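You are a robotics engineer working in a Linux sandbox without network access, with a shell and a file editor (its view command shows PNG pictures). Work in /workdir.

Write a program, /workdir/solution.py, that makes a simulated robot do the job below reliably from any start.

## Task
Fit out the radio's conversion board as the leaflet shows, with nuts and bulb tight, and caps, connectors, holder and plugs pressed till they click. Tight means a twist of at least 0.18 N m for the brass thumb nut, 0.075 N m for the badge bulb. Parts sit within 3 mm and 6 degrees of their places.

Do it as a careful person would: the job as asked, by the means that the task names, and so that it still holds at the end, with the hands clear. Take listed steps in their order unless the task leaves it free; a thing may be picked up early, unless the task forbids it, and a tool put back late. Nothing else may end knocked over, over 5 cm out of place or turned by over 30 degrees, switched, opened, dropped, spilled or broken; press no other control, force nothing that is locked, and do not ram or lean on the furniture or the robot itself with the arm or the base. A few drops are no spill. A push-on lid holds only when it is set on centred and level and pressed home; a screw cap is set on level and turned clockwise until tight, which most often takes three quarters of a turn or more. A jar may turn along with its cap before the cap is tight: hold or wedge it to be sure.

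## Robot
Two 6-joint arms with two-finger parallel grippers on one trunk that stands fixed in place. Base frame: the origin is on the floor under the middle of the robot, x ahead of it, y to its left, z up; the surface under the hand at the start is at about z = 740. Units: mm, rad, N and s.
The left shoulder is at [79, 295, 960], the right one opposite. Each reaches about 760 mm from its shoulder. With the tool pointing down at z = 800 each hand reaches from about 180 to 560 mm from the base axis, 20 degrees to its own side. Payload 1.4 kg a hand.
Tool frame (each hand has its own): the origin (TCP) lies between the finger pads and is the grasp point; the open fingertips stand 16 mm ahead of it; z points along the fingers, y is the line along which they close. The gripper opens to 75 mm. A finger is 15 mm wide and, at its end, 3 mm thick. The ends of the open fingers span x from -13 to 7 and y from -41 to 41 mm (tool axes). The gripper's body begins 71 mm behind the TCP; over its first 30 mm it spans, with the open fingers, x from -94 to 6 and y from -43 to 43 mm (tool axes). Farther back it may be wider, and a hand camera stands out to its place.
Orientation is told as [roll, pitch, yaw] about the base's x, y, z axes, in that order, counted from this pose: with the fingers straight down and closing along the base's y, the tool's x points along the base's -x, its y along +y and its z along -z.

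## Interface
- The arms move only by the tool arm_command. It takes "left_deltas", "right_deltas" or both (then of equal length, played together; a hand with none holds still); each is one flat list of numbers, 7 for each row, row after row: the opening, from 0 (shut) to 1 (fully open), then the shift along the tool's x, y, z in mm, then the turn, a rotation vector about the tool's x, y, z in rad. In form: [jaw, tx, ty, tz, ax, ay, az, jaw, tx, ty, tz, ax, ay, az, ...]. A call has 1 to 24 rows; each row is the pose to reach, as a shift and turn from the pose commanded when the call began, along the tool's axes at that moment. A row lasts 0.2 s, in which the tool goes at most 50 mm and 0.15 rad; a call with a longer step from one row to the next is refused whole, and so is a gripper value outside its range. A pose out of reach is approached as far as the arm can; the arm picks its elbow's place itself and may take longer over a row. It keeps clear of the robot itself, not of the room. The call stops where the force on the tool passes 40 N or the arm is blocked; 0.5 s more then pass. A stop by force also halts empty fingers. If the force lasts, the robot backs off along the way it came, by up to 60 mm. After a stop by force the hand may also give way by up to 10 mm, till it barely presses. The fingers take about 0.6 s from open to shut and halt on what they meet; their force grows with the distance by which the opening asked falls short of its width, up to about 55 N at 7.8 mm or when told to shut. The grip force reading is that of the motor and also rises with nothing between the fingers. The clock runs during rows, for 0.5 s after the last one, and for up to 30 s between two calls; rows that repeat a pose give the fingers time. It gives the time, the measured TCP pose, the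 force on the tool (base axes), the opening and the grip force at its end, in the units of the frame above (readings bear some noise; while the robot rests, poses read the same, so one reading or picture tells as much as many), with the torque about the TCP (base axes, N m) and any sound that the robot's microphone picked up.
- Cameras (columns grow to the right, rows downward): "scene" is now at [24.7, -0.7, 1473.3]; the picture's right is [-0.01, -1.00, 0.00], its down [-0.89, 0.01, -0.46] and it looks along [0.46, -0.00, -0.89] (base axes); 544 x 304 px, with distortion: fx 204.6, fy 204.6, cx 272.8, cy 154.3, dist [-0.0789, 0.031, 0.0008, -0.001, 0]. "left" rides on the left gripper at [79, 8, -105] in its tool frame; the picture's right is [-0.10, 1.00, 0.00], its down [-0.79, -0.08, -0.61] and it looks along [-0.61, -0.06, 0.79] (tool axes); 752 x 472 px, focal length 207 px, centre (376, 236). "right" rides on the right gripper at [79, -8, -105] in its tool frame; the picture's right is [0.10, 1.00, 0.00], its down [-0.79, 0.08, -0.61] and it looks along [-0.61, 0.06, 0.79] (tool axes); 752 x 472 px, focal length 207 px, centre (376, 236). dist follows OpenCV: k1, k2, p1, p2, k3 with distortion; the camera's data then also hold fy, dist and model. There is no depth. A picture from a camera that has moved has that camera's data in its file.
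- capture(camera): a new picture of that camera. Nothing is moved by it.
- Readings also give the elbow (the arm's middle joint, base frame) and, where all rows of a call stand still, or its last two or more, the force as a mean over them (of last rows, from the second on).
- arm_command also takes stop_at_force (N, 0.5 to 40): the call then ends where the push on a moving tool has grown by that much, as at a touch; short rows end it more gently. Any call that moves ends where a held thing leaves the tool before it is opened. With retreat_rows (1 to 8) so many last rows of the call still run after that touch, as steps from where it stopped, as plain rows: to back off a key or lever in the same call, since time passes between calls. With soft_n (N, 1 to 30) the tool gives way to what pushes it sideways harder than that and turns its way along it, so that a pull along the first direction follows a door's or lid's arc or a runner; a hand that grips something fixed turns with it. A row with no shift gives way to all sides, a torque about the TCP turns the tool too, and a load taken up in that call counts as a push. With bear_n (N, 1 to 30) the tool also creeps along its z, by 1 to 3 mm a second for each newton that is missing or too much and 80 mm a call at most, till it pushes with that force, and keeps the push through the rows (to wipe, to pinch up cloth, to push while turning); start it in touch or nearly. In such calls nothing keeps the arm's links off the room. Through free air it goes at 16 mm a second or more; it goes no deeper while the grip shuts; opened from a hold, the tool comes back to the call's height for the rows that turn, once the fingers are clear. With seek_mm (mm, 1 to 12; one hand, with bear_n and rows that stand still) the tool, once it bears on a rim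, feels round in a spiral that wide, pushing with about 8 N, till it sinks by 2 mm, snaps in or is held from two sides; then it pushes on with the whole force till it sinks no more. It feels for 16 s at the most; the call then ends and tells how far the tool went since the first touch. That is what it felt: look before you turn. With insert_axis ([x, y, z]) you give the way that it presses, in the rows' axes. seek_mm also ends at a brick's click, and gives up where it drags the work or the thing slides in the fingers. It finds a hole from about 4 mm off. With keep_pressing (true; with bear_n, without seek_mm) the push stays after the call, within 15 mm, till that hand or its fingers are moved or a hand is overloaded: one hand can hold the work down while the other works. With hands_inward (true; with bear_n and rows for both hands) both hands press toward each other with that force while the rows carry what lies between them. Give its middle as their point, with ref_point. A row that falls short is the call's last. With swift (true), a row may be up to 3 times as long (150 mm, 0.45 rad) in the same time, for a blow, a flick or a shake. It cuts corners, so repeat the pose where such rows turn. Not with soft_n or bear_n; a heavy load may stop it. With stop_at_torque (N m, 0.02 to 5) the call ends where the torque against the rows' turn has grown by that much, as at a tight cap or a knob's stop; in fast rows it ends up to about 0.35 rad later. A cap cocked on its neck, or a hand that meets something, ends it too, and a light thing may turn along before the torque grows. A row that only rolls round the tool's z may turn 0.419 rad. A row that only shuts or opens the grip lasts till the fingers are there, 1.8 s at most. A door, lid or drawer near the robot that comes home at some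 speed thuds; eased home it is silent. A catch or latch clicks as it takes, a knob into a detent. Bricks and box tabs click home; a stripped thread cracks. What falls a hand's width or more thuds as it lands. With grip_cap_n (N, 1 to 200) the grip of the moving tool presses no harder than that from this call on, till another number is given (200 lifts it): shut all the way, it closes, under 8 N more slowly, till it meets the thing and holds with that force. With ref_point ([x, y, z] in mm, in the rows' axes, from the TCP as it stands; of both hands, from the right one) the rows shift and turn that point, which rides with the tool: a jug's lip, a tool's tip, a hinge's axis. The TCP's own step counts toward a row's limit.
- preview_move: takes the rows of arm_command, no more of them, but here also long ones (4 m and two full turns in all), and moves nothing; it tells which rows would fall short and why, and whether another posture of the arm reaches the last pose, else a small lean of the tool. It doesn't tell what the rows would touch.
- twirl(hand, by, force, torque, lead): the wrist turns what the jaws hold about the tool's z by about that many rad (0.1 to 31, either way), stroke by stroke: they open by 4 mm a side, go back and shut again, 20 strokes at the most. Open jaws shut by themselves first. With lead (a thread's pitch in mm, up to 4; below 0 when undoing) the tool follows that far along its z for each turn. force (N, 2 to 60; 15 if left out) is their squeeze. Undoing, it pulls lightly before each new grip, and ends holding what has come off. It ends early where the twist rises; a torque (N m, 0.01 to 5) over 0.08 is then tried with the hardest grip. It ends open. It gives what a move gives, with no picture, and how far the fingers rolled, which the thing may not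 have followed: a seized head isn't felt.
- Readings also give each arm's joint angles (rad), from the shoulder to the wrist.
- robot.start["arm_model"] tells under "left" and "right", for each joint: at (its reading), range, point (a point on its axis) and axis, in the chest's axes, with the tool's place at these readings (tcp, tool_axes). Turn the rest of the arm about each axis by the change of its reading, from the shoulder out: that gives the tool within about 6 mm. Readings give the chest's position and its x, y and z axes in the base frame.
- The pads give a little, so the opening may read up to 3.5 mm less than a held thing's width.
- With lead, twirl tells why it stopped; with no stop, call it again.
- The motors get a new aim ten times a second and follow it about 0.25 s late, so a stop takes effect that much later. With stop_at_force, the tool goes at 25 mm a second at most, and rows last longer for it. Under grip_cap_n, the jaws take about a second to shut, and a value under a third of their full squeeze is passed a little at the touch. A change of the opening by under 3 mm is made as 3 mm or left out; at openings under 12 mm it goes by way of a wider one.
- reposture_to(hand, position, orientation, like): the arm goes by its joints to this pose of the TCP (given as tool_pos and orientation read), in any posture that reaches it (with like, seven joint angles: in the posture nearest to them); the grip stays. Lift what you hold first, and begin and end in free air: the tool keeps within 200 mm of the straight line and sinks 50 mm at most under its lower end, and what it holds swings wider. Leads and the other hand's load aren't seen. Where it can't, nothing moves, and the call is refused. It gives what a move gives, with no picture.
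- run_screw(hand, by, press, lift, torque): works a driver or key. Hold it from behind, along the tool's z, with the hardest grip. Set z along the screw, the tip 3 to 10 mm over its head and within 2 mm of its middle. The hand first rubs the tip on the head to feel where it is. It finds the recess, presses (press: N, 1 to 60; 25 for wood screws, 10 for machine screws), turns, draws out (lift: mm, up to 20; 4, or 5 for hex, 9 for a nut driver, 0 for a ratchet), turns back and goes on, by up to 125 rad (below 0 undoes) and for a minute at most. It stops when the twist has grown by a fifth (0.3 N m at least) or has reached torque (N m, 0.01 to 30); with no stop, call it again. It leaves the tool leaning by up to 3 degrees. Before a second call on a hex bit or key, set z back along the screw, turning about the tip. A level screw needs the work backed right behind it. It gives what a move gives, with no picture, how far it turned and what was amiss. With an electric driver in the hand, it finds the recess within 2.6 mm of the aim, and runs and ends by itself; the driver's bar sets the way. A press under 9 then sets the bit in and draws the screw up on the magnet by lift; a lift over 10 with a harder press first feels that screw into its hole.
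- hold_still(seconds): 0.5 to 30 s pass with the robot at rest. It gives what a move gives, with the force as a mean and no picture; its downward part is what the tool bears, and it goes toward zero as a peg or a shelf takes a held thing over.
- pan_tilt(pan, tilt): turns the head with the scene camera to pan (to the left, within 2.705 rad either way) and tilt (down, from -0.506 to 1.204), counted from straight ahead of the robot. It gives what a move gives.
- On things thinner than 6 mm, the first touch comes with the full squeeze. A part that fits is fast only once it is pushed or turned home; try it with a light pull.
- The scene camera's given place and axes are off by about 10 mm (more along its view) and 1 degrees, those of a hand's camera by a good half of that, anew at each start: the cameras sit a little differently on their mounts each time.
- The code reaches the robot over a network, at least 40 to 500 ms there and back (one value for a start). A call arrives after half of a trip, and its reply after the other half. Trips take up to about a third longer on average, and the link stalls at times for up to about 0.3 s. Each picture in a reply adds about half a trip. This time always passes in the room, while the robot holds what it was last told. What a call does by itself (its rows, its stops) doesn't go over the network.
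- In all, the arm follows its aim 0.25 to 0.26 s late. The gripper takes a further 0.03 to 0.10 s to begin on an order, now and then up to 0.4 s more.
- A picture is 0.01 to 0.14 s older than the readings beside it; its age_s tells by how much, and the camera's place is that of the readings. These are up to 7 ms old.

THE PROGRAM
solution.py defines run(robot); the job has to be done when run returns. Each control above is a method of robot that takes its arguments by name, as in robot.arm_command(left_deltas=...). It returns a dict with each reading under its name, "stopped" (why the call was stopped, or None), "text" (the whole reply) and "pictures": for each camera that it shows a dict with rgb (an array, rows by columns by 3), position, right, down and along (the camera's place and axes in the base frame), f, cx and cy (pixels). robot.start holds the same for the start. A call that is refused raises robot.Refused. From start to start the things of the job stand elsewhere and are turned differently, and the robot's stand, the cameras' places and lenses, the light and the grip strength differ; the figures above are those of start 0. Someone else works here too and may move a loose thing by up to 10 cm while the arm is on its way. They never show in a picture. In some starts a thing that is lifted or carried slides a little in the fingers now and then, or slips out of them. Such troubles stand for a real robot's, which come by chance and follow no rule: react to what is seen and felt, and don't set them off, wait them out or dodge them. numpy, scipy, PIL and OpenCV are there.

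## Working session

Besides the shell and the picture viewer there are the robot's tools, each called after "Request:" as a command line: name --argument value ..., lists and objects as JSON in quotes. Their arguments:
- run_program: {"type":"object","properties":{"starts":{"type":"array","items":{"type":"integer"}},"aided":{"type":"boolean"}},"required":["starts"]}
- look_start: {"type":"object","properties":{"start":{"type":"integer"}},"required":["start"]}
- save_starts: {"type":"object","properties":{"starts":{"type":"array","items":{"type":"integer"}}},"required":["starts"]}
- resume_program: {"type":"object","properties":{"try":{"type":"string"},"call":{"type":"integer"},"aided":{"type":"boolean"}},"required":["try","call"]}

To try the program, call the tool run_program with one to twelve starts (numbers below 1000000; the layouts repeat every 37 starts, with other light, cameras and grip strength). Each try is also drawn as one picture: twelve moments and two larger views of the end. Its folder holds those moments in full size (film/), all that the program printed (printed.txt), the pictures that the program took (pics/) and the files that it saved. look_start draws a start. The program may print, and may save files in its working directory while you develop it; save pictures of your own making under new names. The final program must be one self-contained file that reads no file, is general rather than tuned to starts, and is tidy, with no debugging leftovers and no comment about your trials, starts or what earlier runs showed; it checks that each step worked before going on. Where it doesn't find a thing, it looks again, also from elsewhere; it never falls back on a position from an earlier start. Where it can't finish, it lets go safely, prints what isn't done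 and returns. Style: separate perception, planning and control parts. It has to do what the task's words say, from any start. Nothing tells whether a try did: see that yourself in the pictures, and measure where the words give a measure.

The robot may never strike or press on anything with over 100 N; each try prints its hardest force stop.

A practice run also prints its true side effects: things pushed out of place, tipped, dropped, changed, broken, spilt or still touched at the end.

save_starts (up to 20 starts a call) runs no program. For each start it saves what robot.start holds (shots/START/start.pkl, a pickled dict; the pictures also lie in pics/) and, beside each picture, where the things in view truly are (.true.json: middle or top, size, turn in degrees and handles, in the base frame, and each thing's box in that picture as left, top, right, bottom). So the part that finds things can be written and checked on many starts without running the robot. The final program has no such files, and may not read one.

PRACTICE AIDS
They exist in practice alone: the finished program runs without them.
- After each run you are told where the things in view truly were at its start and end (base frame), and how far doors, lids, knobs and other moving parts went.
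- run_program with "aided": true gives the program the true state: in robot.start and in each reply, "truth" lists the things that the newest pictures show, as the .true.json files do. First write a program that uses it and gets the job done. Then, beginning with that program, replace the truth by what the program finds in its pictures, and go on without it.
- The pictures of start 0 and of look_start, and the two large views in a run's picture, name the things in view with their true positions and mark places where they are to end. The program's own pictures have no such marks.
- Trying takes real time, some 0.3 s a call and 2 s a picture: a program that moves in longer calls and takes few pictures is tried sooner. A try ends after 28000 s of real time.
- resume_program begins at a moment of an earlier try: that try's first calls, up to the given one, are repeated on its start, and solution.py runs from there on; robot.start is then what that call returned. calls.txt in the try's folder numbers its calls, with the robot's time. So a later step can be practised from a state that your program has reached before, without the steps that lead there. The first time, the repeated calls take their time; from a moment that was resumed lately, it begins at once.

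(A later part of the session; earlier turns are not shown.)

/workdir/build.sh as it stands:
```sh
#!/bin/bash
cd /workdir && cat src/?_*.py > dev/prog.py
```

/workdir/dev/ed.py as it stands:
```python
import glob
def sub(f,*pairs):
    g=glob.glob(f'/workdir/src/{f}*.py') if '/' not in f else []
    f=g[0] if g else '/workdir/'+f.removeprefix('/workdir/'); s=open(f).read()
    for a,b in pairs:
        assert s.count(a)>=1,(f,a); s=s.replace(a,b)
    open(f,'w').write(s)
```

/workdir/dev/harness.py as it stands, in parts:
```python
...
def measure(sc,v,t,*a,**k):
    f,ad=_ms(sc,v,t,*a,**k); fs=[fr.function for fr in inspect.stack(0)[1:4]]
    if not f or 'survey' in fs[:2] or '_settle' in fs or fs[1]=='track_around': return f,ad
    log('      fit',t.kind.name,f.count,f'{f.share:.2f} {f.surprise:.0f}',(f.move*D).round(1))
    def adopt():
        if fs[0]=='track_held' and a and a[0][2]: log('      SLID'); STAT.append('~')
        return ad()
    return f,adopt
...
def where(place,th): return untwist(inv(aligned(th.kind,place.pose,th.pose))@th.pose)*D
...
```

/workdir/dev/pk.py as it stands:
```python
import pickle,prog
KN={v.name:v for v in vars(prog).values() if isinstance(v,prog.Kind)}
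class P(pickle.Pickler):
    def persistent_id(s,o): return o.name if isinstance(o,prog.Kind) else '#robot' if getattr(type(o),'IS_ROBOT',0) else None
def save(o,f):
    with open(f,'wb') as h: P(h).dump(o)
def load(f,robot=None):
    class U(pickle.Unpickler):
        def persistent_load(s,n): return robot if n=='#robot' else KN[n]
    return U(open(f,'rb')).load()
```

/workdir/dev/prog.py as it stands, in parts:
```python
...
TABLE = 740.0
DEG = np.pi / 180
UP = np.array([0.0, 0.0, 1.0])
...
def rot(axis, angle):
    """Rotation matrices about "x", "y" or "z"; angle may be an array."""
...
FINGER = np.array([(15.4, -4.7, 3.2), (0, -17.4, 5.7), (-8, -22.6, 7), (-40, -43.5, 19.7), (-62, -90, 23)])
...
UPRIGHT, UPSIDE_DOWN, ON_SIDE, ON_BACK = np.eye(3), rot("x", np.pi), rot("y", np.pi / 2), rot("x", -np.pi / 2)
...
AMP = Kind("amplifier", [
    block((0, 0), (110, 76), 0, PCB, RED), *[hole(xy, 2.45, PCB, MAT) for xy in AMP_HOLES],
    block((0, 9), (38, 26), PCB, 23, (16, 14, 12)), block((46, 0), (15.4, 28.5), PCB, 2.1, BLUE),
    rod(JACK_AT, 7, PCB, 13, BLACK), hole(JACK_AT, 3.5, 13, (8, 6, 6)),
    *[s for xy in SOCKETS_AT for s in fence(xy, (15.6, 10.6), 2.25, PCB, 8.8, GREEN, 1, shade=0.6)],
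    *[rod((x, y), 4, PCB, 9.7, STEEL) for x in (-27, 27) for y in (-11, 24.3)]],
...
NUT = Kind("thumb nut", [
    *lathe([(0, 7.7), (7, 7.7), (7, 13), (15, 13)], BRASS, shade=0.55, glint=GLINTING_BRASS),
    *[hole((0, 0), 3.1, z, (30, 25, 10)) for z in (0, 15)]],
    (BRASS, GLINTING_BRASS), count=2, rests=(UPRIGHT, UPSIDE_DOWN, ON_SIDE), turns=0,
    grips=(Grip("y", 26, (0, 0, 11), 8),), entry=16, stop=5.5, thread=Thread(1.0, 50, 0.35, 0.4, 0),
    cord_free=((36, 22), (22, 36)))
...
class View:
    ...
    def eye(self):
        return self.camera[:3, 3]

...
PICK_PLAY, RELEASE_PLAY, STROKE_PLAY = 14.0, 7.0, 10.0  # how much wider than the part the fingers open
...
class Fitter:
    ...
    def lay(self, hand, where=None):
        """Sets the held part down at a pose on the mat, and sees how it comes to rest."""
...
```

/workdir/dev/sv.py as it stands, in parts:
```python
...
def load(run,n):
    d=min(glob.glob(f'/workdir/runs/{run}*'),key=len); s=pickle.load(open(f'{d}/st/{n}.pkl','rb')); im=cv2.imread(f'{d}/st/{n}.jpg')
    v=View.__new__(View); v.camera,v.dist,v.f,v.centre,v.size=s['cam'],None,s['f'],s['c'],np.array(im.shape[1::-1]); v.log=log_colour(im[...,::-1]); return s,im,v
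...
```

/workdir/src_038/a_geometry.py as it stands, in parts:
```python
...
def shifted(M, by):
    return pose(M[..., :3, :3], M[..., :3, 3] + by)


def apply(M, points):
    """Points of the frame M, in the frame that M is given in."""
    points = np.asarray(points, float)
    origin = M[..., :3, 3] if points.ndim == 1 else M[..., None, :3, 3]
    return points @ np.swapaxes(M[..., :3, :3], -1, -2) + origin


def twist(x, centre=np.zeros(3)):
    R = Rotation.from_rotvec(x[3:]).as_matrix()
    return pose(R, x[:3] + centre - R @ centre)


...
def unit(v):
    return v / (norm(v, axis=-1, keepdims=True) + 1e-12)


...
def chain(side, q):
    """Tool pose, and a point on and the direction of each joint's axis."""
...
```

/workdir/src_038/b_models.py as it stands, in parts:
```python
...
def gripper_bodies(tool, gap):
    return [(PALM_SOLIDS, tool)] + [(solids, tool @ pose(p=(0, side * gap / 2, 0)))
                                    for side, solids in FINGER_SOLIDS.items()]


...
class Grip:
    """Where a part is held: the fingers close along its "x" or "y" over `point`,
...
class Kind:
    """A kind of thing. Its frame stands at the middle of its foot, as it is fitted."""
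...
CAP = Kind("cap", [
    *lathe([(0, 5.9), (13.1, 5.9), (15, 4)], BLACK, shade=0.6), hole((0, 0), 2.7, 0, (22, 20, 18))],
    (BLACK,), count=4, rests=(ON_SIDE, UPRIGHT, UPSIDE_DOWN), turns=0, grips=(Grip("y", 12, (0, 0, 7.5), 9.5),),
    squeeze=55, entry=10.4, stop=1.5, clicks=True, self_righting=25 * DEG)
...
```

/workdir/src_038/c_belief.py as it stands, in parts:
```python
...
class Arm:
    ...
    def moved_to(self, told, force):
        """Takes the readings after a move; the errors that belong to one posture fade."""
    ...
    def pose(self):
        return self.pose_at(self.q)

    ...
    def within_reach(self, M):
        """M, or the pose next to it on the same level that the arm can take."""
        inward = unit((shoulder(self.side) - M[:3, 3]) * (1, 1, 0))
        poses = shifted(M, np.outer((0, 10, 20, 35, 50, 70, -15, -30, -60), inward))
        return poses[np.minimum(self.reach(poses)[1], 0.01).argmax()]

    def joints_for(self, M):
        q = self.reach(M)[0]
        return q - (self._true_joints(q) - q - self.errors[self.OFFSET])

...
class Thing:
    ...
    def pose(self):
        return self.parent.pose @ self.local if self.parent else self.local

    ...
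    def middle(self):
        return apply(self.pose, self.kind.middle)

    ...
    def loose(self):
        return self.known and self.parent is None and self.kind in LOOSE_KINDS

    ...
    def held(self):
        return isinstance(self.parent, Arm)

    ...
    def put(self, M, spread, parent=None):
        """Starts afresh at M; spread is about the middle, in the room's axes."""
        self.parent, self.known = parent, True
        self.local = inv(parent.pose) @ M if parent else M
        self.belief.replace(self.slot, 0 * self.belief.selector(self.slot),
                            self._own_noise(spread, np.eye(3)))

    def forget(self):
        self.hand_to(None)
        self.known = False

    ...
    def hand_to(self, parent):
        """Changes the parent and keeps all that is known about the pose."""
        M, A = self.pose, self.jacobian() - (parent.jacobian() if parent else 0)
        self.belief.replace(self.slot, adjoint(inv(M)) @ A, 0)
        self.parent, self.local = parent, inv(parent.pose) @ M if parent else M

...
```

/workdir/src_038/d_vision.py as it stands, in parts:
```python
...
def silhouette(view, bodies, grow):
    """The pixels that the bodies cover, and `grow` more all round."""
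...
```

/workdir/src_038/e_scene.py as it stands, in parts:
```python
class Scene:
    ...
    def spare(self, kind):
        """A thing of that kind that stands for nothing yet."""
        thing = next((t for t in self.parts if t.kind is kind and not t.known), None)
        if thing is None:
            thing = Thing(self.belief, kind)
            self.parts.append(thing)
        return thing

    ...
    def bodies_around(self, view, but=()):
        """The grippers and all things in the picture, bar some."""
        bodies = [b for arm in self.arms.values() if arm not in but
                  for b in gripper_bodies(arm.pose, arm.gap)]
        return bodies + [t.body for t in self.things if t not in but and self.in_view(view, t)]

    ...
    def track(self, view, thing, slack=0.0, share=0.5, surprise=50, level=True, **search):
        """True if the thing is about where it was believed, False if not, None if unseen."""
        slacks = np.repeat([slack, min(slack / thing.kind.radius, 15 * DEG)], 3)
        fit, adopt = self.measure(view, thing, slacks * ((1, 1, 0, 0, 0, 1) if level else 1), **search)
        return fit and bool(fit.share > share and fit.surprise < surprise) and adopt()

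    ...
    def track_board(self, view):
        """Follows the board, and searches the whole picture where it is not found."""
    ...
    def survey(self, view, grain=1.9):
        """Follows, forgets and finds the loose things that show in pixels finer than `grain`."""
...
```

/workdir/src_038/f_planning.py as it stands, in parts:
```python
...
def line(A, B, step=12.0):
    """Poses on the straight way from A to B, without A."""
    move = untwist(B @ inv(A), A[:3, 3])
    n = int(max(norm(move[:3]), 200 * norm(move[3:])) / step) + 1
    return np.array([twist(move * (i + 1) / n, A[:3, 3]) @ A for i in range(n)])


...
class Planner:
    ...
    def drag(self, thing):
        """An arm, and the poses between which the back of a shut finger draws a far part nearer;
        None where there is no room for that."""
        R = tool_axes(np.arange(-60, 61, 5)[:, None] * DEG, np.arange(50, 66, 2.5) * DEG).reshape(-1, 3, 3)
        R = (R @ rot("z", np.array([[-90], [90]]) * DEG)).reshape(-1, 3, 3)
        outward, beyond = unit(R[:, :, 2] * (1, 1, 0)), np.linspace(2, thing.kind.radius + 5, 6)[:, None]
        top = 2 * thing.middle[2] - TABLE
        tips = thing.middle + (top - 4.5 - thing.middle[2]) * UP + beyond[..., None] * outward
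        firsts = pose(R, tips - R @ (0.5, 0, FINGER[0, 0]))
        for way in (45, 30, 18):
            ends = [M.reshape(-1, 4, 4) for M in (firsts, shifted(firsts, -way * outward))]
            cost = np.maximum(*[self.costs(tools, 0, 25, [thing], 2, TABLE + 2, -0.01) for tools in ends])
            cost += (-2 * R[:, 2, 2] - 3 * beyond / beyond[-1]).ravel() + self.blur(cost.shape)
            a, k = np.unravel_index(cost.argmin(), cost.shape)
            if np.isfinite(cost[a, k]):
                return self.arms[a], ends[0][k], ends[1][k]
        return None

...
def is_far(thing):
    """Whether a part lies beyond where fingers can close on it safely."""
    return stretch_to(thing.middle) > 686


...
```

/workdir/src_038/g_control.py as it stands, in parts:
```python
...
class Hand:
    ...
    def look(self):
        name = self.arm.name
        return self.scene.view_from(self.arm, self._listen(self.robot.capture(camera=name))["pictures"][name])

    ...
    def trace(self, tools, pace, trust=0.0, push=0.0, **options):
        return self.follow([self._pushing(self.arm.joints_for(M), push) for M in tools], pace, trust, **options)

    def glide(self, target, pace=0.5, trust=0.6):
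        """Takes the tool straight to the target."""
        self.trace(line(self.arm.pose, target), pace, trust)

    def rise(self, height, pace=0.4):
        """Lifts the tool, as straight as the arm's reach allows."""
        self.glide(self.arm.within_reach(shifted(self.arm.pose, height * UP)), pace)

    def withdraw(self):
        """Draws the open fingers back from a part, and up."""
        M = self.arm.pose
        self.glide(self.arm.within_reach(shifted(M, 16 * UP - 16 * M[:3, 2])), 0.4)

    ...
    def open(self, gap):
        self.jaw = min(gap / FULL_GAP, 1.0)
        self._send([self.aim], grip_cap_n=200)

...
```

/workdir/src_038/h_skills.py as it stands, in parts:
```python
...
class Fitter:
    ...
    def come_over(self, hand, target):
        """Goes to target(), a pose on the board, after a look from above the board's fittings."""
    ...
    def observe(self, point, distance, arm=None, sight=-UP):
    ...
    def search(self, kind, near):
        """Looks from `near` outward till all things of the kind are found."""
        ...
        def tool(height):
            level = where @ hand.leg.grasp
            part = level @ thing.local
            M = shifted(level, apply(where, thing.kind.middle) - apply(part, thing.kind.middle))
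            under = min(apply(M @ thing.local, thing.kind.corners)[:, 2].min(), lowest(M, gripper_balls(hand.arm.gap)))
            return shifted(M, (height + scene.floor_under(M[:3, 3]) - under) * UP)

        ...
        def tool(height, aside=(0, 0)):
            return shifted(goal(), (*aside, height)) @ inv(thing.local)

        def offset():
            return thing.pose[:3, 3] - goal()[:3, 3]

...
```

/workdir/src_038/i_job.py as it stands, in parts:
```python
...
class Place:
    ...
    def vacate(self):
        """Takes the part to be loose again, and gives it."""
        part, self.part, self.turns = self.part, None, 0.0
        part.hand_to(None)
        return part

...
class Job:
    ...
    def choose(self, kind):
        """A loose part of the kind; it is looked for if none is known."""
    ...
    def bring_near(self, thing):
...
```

```bash
cd /workdir/dev && cat > e1.py <<'E'
from ed import sub
sub('b_m',
('''UPRIGHT, UPSIDE_DOWN, ON_SIDE, ON_BACK = np.eye(3), rot("x", np.pi), rot("y", np.pi / 2), rot("x", -np.pi / 2)
''','''UPRIGHT, UPSIDE_DOWN, ON_SIDE, ON_BACK = np.eye(3), rot("x", np.pi), rot("y", np.pi / 2), rot("x", -np.pi / 2)
ON_NECK_AND_RIM = rot("y", 53 * DEG)
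'''),
('rests=(UPRIGHT, UPSIDE_DOWN, ON_SIDE), turns=0,\n    grips=(Grip("y", 26, (0, 0, 11), 8),)','rests=(UPRIGHT, UPSIDE_DOWN, ON_SIDE, ON_NECK_AND_RIM), turns=0,\n    grips=(Grip("y", 26, (0, 0, 11), 8),)'),
('''    stop: float = 0.0 ''','''    retreat: float = 16.0       # how far the open fingers draw back from it before they rise
    stop: float = 0.0 '''),
('squeeze=55, entry=9, stop=8, clicks=True)','squeeze=55, entry=9, retreat=70, stop=8, clicks=True)'))
sub('d_v',('if abs(rest[2, 2]) > 0.5 else 1','if abs(rest[2, 2]) > 0.7 else 1'),
('''def blobs(mask):''','''def blind_spot(view):
    """The pixels that the carriages of the camera's own fingers and its wrist may cover."""
    rear = [(solids[-1:], M) for solids, M in gripper_bodies(view.arm.pose, view.arm.gap)]
    return np.maximum.accumulate(silhouette(view, rear, 16))


def blobs(mask):'''))
sub('e_s',
('''    up = M[2, :3]
    if not kind.turns and abs(up[2]) < 0.7:
        R = rot("z", np.arctan2(M[1, 2], M[0, 2])) @ ON_SIDE
''','''    up = M[2, :3]
    rest = max((*kind.rests, UPRIGHT, UPSIDE_DOWN), key=lambda R: R[2, 2] * up[2] + norm(R[2, :2]) * norm(up[:2]))
    if not kind.turns and abs(rest[2, 2]) < 0.7:
        R = rot("z", np.arctan2(M[1, 2], M[0, 2])) @ rest
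'''),
('2 + thing.kind.radius / 20, 0.62, level=False)','2 + thing.kind.radius / 20, 0.62, 10, level=False)'),
('hidden = silhouette(view, fittings, 2)','hidden = silhouette(view, fittings, 2) | blind_spot(view)'),
('''        self.mat[seen] = np.where(silhouette(view, self.bodies_around(view), 4)[v, u], self.mat[seen], bare)
''','''        hidden = silhouette(view, self.bodies_around(view), 4) | blind_spot(view)
        self.mat[seen] = np.where(hidden[v, u], self.mat[seen], bare)
'''))
sub('f_p',
('''        outward, beyond = unit(R[:, :, 2] * (1, 1, 0)), np.linspace(2, thing.kind.radius + 5, 6)[:, None]
        top = 2 * thing.middle[2] - TABLE
        tips = thing.middle + (top - 4.5 - thing.middle[2]) * UP + beyond[..., None] * outward
''','''        outward, corners = unit(R[:, :, 2] * (1, 1, 0)), apply(thing.pose, thing.kind.corners) - thing.middle
        height, shares = corners[:, 2].max() - 5, np.linspace(0.2, 1, 6)[:, None]
        beyond = (corners[corners[:, 2] > height] @ outward.T).max(0) + 9
        tips = thing.middle + height * UP + (shares * beyond)[..., None] * outward
'''),
('for way in (45, 30, 18):','for way in (45, 32, 22):'),
('shifted(firsts, -way * outward))]','shifted(firsts, -way * outward - 1.5 * UP))]'),
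('3 * beyond / beyond[-1]).ravel()','3 * shares).ravel()'))
sub('g_c',
('''    def withdraw(self):
        """Draws the open fingers back from a part, and up."""
        M = self.arm.pose
        self.glide(self.arm.within_reach(shifted(M, 16 * UP - 16 * M[:3, 2])), 0.4)
''','''    def withdraw(self, way):
        """Draws the open fingers back from a part, and up."""
        M = self.arm.pose
        self.glide(self.arm.within_reach(shifted(M, 16 * UP - way * M[:3, 2])), 0.4)
'''))
sub('h_s',
('''        hand.held.hand_to(host)
        hand.held = None
        hand.open(hand.arm.gap + RELEASE_PLAY + 1.5)
        hand.withdraw()
''','''        thing, hand.held = hand.held, None
        thing.hand_to(host)
        hand.open(hand.arm.gap + RELEASE_PLAY + 1.5)
        hand.withdraw(thing.kind.retreat if host else Kind.retreat)
'''),
('''        for tool in (first, last):
            hand.glide(shifted(tool, thing.middle - believed), 0.12, 0)
        hand.rise(40)
        thing.forget()
        self.scene.survey(self.observe(apply(last, (0, 0, FINGER[0, 0])), 120))
''','''        hand.glide(shifted(first, thing.middle - believed), 0.12)
        hand.trace(line(hand.arm.pose, shifted(last, thing.middle - believed)), 0.12, push=2)
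        hand.rise(40)
        thing.forget()
        self.scene.survey(hand.look())
        if not thing.known:
            self.scene.survey(self.observe(apply(last, (0, 0, FINGER[0, 0])), 120))
'''),
('''            free_way = kind.entry - kind.stop
            hand.glide(tool(kind.entry - min(free_way + 2.5, 8), search.aim), 0.12, 0)
            if free_way < 3 or offset()[2] < kind.entry - min(5, 0.4 * kind.entry):
''','''            hand.glide(tool(kind.entry - min(free_way + 2.5, 8), search.aim), 0.12, 0)
            if not entered() and hand.force[2] < 5:
                hand.glide(tool(kind.entry - min(free_way + 2.5, 8) - 3.5, search.aim), 0.1, 0)
            if entered():
'''),
('''        thing, kind = hand.held, place.kind

        def goal():''','''        thing, kind, free_way = hand.held, place.kind, place.kind.entry - place.kind.stop

        def goal():'''),
('''        self.come_over(hand, lambda: tool(kind.entry + 12))
''','''        def entered():
            return free_way < 3 or offset()[2] < kind.entry - min(5, 0.4 * kind.entry)

        self.come_over(hand, lambda: tool(kind.entry + 12))
'''),
('''if kind.clicks else kind.stop + 0.3 * free_way + 1
''','''if kind.clicks else kind.entry - min(0.62 * free_way - 0.6, 9)
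'''),
('''        for thing in scene.things:
            if thing.parent is scene.board and (thing.kind is AMP or thing is place.host):
''','''        for thing in scene.things:
            if thing.parent is scene.board and thing.kind is AMP:
'''))
sub('i_j',
('''        for _ in range(6):
            self.bring_near(thing)
''','''        for n in range(6):
            if n > 1:
                self.scene.survey(self.fitter.observe((thing.middle + place.pose[:3, 3]) / 2, 200))
            if not thing.loose:
                thing = self.choose(place.kind)
            self.bring_near(thing)
'''),
('''            self.fitter.lay(hand, leg.end)
            if not thing.loose:
                thing = self.choose(place.kind)
''','''            self.fitter.lay(hand, leg.end)
'''),
('''        thing, kind, scene, sights = place.part, place.kind, self.scene, 0
        tolerance = 2.8 + (kind.stop - place.height) * bool(kind.thread) * UP
''','''        thing, kind, scene, sights, last = place.part, place.kind, self.scene, 0, None
        tolerance = np.full(3, 2.8) if kind.thread is None else np.array([5.5, 5.5, 2.8 + kind.stop - place.height])
'''),
('''            seen = clear or scene.track(view, thing, share=0.4)
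''','''            seen, last = clear or scene.track(view, thing, share=0.4), thing.pose if clear else last
'''),
('''        place.vacate().forget()
        raise''','''        place.vacate().forget()
        if last is not None:
            thing.put(last, np.repeat([2, 3 * DEG], 3))
        raise'''),
('''        view, thing = self.fitter.observe(place.pose[:3, 3], 110 + 1.5 * place.kind.radius), self.scene.spare(place.kind)
        self.scene.track_board(view)
        last = thing.pose
        thing.put(shifted(place.pose, place.kind.stop / 2 * UP), [1, 1, 1 + place.kind.stop / 2, DEG, DEG, DEG], place.host)
''','''        kind = place.kind
        view, thing = self.fitter.observe(apply(place.pose, kind.middle), 110 + 2.5 * kind.radius), self.scene.spare(kind)
        self.scene.track_board(view)
        last = thing.pose
        thing.put(shifted(place.pose, kind.stop / 2 * UP), [1, 1, 1 + kind.stop / 2, DEG, DEG, DEG], place.host)
'''))
E
python e1.py && cd .. && ./build.sh && sed -n 130,211p src/c_belief.py
```

```text
class Thing:
    """A thing that lies in the room (no parent), rides on another thing or is held by an arm."""

    def __init__(self, belief, kind):
        self.belief, self.kind = belief, kind
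        self.slot = belief.admit(self, np.ones(6))
        self.parent, self.local, self.known = None, np.eye(4), False
        self.grain = np.inf     # the size of a pixel in the picture in which it was recognised
        self.inspected = False  # whether that was a close look from above

    def nudge(self, by):
        self.local = self.local @ twist(by)

    @property
    def pose(self):
        return self.parent.pose @ self.local if self.parent else self.local

    @property
    def middle(self):
        return apply(self.pose, self.kind.middle)

    @property
    def body(self):
        return self.kind.solids, self.pose

    @property
    def loose(self):
        return self.known and self.parent is None and self.kind in LOOSE_KINDS

    @property
    def held(self):
        return isinstance(self.parent, Arm)

    def rides_on(self, other):
        return self.parent is other or isinstance(self.parent, Thing) and self.parent.rides_on(other)

    def jacobian(self):
        own = adjoint(self.pose) @ self.belief.selector(self.slot)
        return own + self.parent.jacobian() if self.parent else own

    def doubt(self, against, point):
        """The covariance of a point that rides on the thing, as seen from another thing."""
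        return self.belief.spread((adjoint(pose(p=-point)) @ (self.jacobian() - against.jacobian()))[:3])

    def _own_noise(self, spread, axes):
        A = adjoint(pose(self.pose[:3, :3].T @ axes, self.kind.middle))
        return A @ np.diag(np.square(spread)) @ A.T

    def put(self, M, spread, parent=None):
        """Starts afresh at M; spread is about the middle, in the room's axes."""
        self.parent, self.known = parent, True
        self.local = inv(parent.pose) @ M if parent else M
        self.belief.replace(self.slot, 0 * self.belief.selector(self.slot),
                            self._own_noise(spread, np.eye(3)))

    def forget(self):
        self.hand_to(None)
        self.known = False

    def loosen(self, spread, axes=np.eye(3)):
        self.belief.cov[self.slot, self.slot] += self._own_noise(spread, axes)

    def hand_to(self, parent):
        """Changes the parent and keeps all that is known about the pose."""
        M, A = self.pose, self.jacobian() - (parent.jacobian() if parent else 0)
        self.belief.replace(self.slot, adjoint(inv(M)) @ A, 0)
        self.parent, self.local = parent, inv(parent.pose) @ M if parent else M

    def constrain(self, M, spread, axes=np.eye(3), against=None):
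        """Takes it as measured that the thing is at M, which rides on `against`."""
        frame = pose(axes, self.middle)
        A = adjoint(inv(frame)) @ (self.jacobian() - (against.jacobian() if against else 0))
        H = np.diag(1 / np.square(spread))
        self.belief.update(A, H, H @ untwist(inv(frame) @ M @ inv(self.pose) @ frame), 0)


def camera_pose(picture):
    u, _, v = np.linalg.svd(np.array([picture["right"], picture["down"], picture["along"]]).T)
    return pose(u @ v, picture["position"])
```

```bash
cd /workdir/dev && python - <<'E'
from ed import sub
sub('h_s',('thing.kind.retreat if host else Kind.retreat','thing.kind.retreat'))
E
cd .. && ./build.sh && cd dev && cat > c15.py <<'E'
from harness import *
from sv import load,gam,grid
class R: start=None; n=0
ps=[]
for n in (631,633,635,637,639,641):
    job=pk.load('/workdir/runs/038_start124/ck629.pkl',R()); sc=job.scene
    s,im,v=load('038_start124',n); arm=sc.arms[s['arm']]; v.arm=arm; arm.gap=s['gap']
    arm.moved_to(chain(arm.side,arm.joints_for(s['tool']))[0],np.zeros(3)); v.camera=arm.pose@arm.mount
    sc.survey(v)
    for t in sc.loose(NUT):
        M=t.pose; print(n,t.middle.round(1),'tilt',np.arccos(M[2,2])/DEG,'yaw',np.arctan2(M[1,2],M[0,2])/DEG,end=' ')
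        f,ad=sc.measure(v,t); print('share',round(f.share,2),end=' ')
        f,ad=sc.measure(v,t,np.array([1,1,1,.2,.2,.2])); N=twist(f.move,t.middle)@M; print('free',round(f.share,2),np.arccos(N[2,2])/DEG)
E
python c15.py
```

```text
631 [448.  244.6 750.7] tilt 52.76425190992196 yaw -10.740021518162127 Traceback (most recent call last):
  File "/workdir/dev/c15.py", line 12, in <module>
    f,ad=sc.measure(v,t); print('share',round(f.share,2),end=' ')
         ~~~~~~~~~~^^^^^
  File "/workdir/dev/harness.py", line 34, in measure
    if not f or 'survey' in fs[:2] or '_settle' in fs or fs[1]=='track_around': return f,ad
                                                         ~~^^^
IndexError: list index out of range
```

```bash
cd /workdir/dev && sed -i 's/sc.measure(v,t/_ms(sc,v,t/g; 1a from harness import _ms' c15.py && python c15.py
```

```text
631 [448.  244.6 750.7] tilt 52.76425190992196 yaw -10.740021518162127 share 0.9 free 0.97 47.71893135000061
633 [448.1 244.5 750.7] tilt 52.641016590183874 yaw -11.324640718209125 share 0.81 free 0.92 46.61021332031885
635 [447.7 244.4 750.7] tilt 52.91973855665899 yaw -9.704239994950106 share 0.72 free 0.72 50.19246451255689
637 [449.  243.2 750.7] tilt 52.967479111175756 yaw -7.430309757422353 share 0.91 free 0.88 52.19887059917012
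639 [448.5 244.4 750.7] tilt 52.632868499025555 yaw -7.788689616127704 share 0.79 free 0.95 46.58752551671968
641 [448.1 245.2 750.7] tilt 52.88721939836362 yaw -10.718383159304114 share 1.0 free 0.96 50.4122538984041
```

```bash
cd /workdir && sed -i 's/ON_NECK_AND_RIM = rot("y", 53 \* DEG)/ON_NECK_AND_RIM = rot("y", 49 * DEG)/' src/b_models.py && dev/go.sh 'range(20)' "'g'" && cd dev && cat > c16.py <<'E'
from harness import *
class R: start=None; n=0
for run,ck,k in (('038_start118','ck166',AMP),('038_start126','ck220',CAP)):
    job=pk.load(f'/workdir/runs/{run}/{ck}.pkl',R()); sc=job.scene
    for t in sc.loose(k):
        if is_far(t):
            r=job.planner.drag(t); print(t.middle.round(), r and ((apply(r[1],(0,0,15))-t.middle).round(),(apply(r[2],(0,0,15))-t.middle).round()))
E
python c16.py
```

```text
def run(robot): do(Job(Rob(robot)), range(20), 'g')
[ 771. -206.  751.] (array([20.,  6.,  7.]), array([-23.,  -6.,   5.]))
[705.  -7. 746.] None
```

```bash
cd /workdir && sed -i 's/for way in (45, 32, 22):/for way in (45, 30, 18):/' src/f_planning.py && ./build.sh && cd dev && python c16.py && sed -i 's/shifted(firsts, -way \* outward - 1.5 \* UP))\]/shifted(firsts, -way * outward))]/' ../src/f_planning.py && ../build.sh 2>/dev/null; cd /workdir && ./build.sh && cd dev && python c16.py
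```

```text
[ 771. -206.  751.] (array([20.,  6.,  7.]), array([-23.,  -6.,   5.]))
[705.  -7. 746.] None
[ 771. -206.  751.] (array([20.,  6.,  7.]), array([-23.,  -6.,   7.]))
[705.  -7. 746.] None
```

```bash
cd /workdir && sed -i 's/self.costs(tools, 0, 25, \[thing\], 2, TABLE + 2, -0.01)/self.costs(tools, 0, 25, [thing], 0.8, TABLE + 2, -0.01)/' src/f_planning.py && ./build.sh && cd dev && python c16.py; grep -n "def drag" -A18 ../src/f_planning.py
```

```text
[ 771. -206.  751.] (array([22.,  4.,  7.]), array([-23.,  -3.,   7.]))
[705.  -7. 746.] (array([12., -2.,  1.]), array([-6.,  0.,  1.]))
370:    def drag(self, thing):
371-        """An arm, and the poses between which the back of a shut finger draws a far part nearer;
372-        None where there is no room for that."""
373-        R = tool_axes(np.arange(-60, 61, 5)[:, None] * DEG, np.arange(50, 66, 2.5) * DEG).reshape(-1, 3, 3)
374-        R = (R @ rot("z", np.array([[-90], [90]]) * DEG)).reshape(-1, 3, 3)
375-        outward, corners = unit(R[:, :, 2] * (1, 1, 0)), apply(thing.pose, thing.kind.corners) - thing.middle
376-        height, shares = corners[:, 2].max() - 5, np.linspace(0.2, 1, 6)[:, None]
377-        beyond = (corners[corners[:, 2] > height] @ outward.T).max(0) + 9
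378-        tips = thing.middle + height * UP + (shares * beyond)[..., None] * outward
379-        firsts = pose(R, tips - R @ (0.5, 0, FINGER[0, 0]))
380-        for way in (45, 30, 18):
381-            ends = [M.reshape(-1, 4, 4) for M in (firsts, shifted(firsts, -way * outward))]
382-            cost = np.maximum(*[self.costs(tools, 0, 25, [thing], 0.8, TABLE + 2, -0.01) for tools in ends])
383-            cost += (-2 * R[:, 2, 2] - 3 * shares).ravel() + self.blur(cost.shape)
384-            a, k = np.unravel_index(cost.argmin(), cost.shape)
385-            if np.isfinite(cost[a, k]):
386-                return self.arms[a], ends[0][k], ends[1][k]
387-        return None
388-
```

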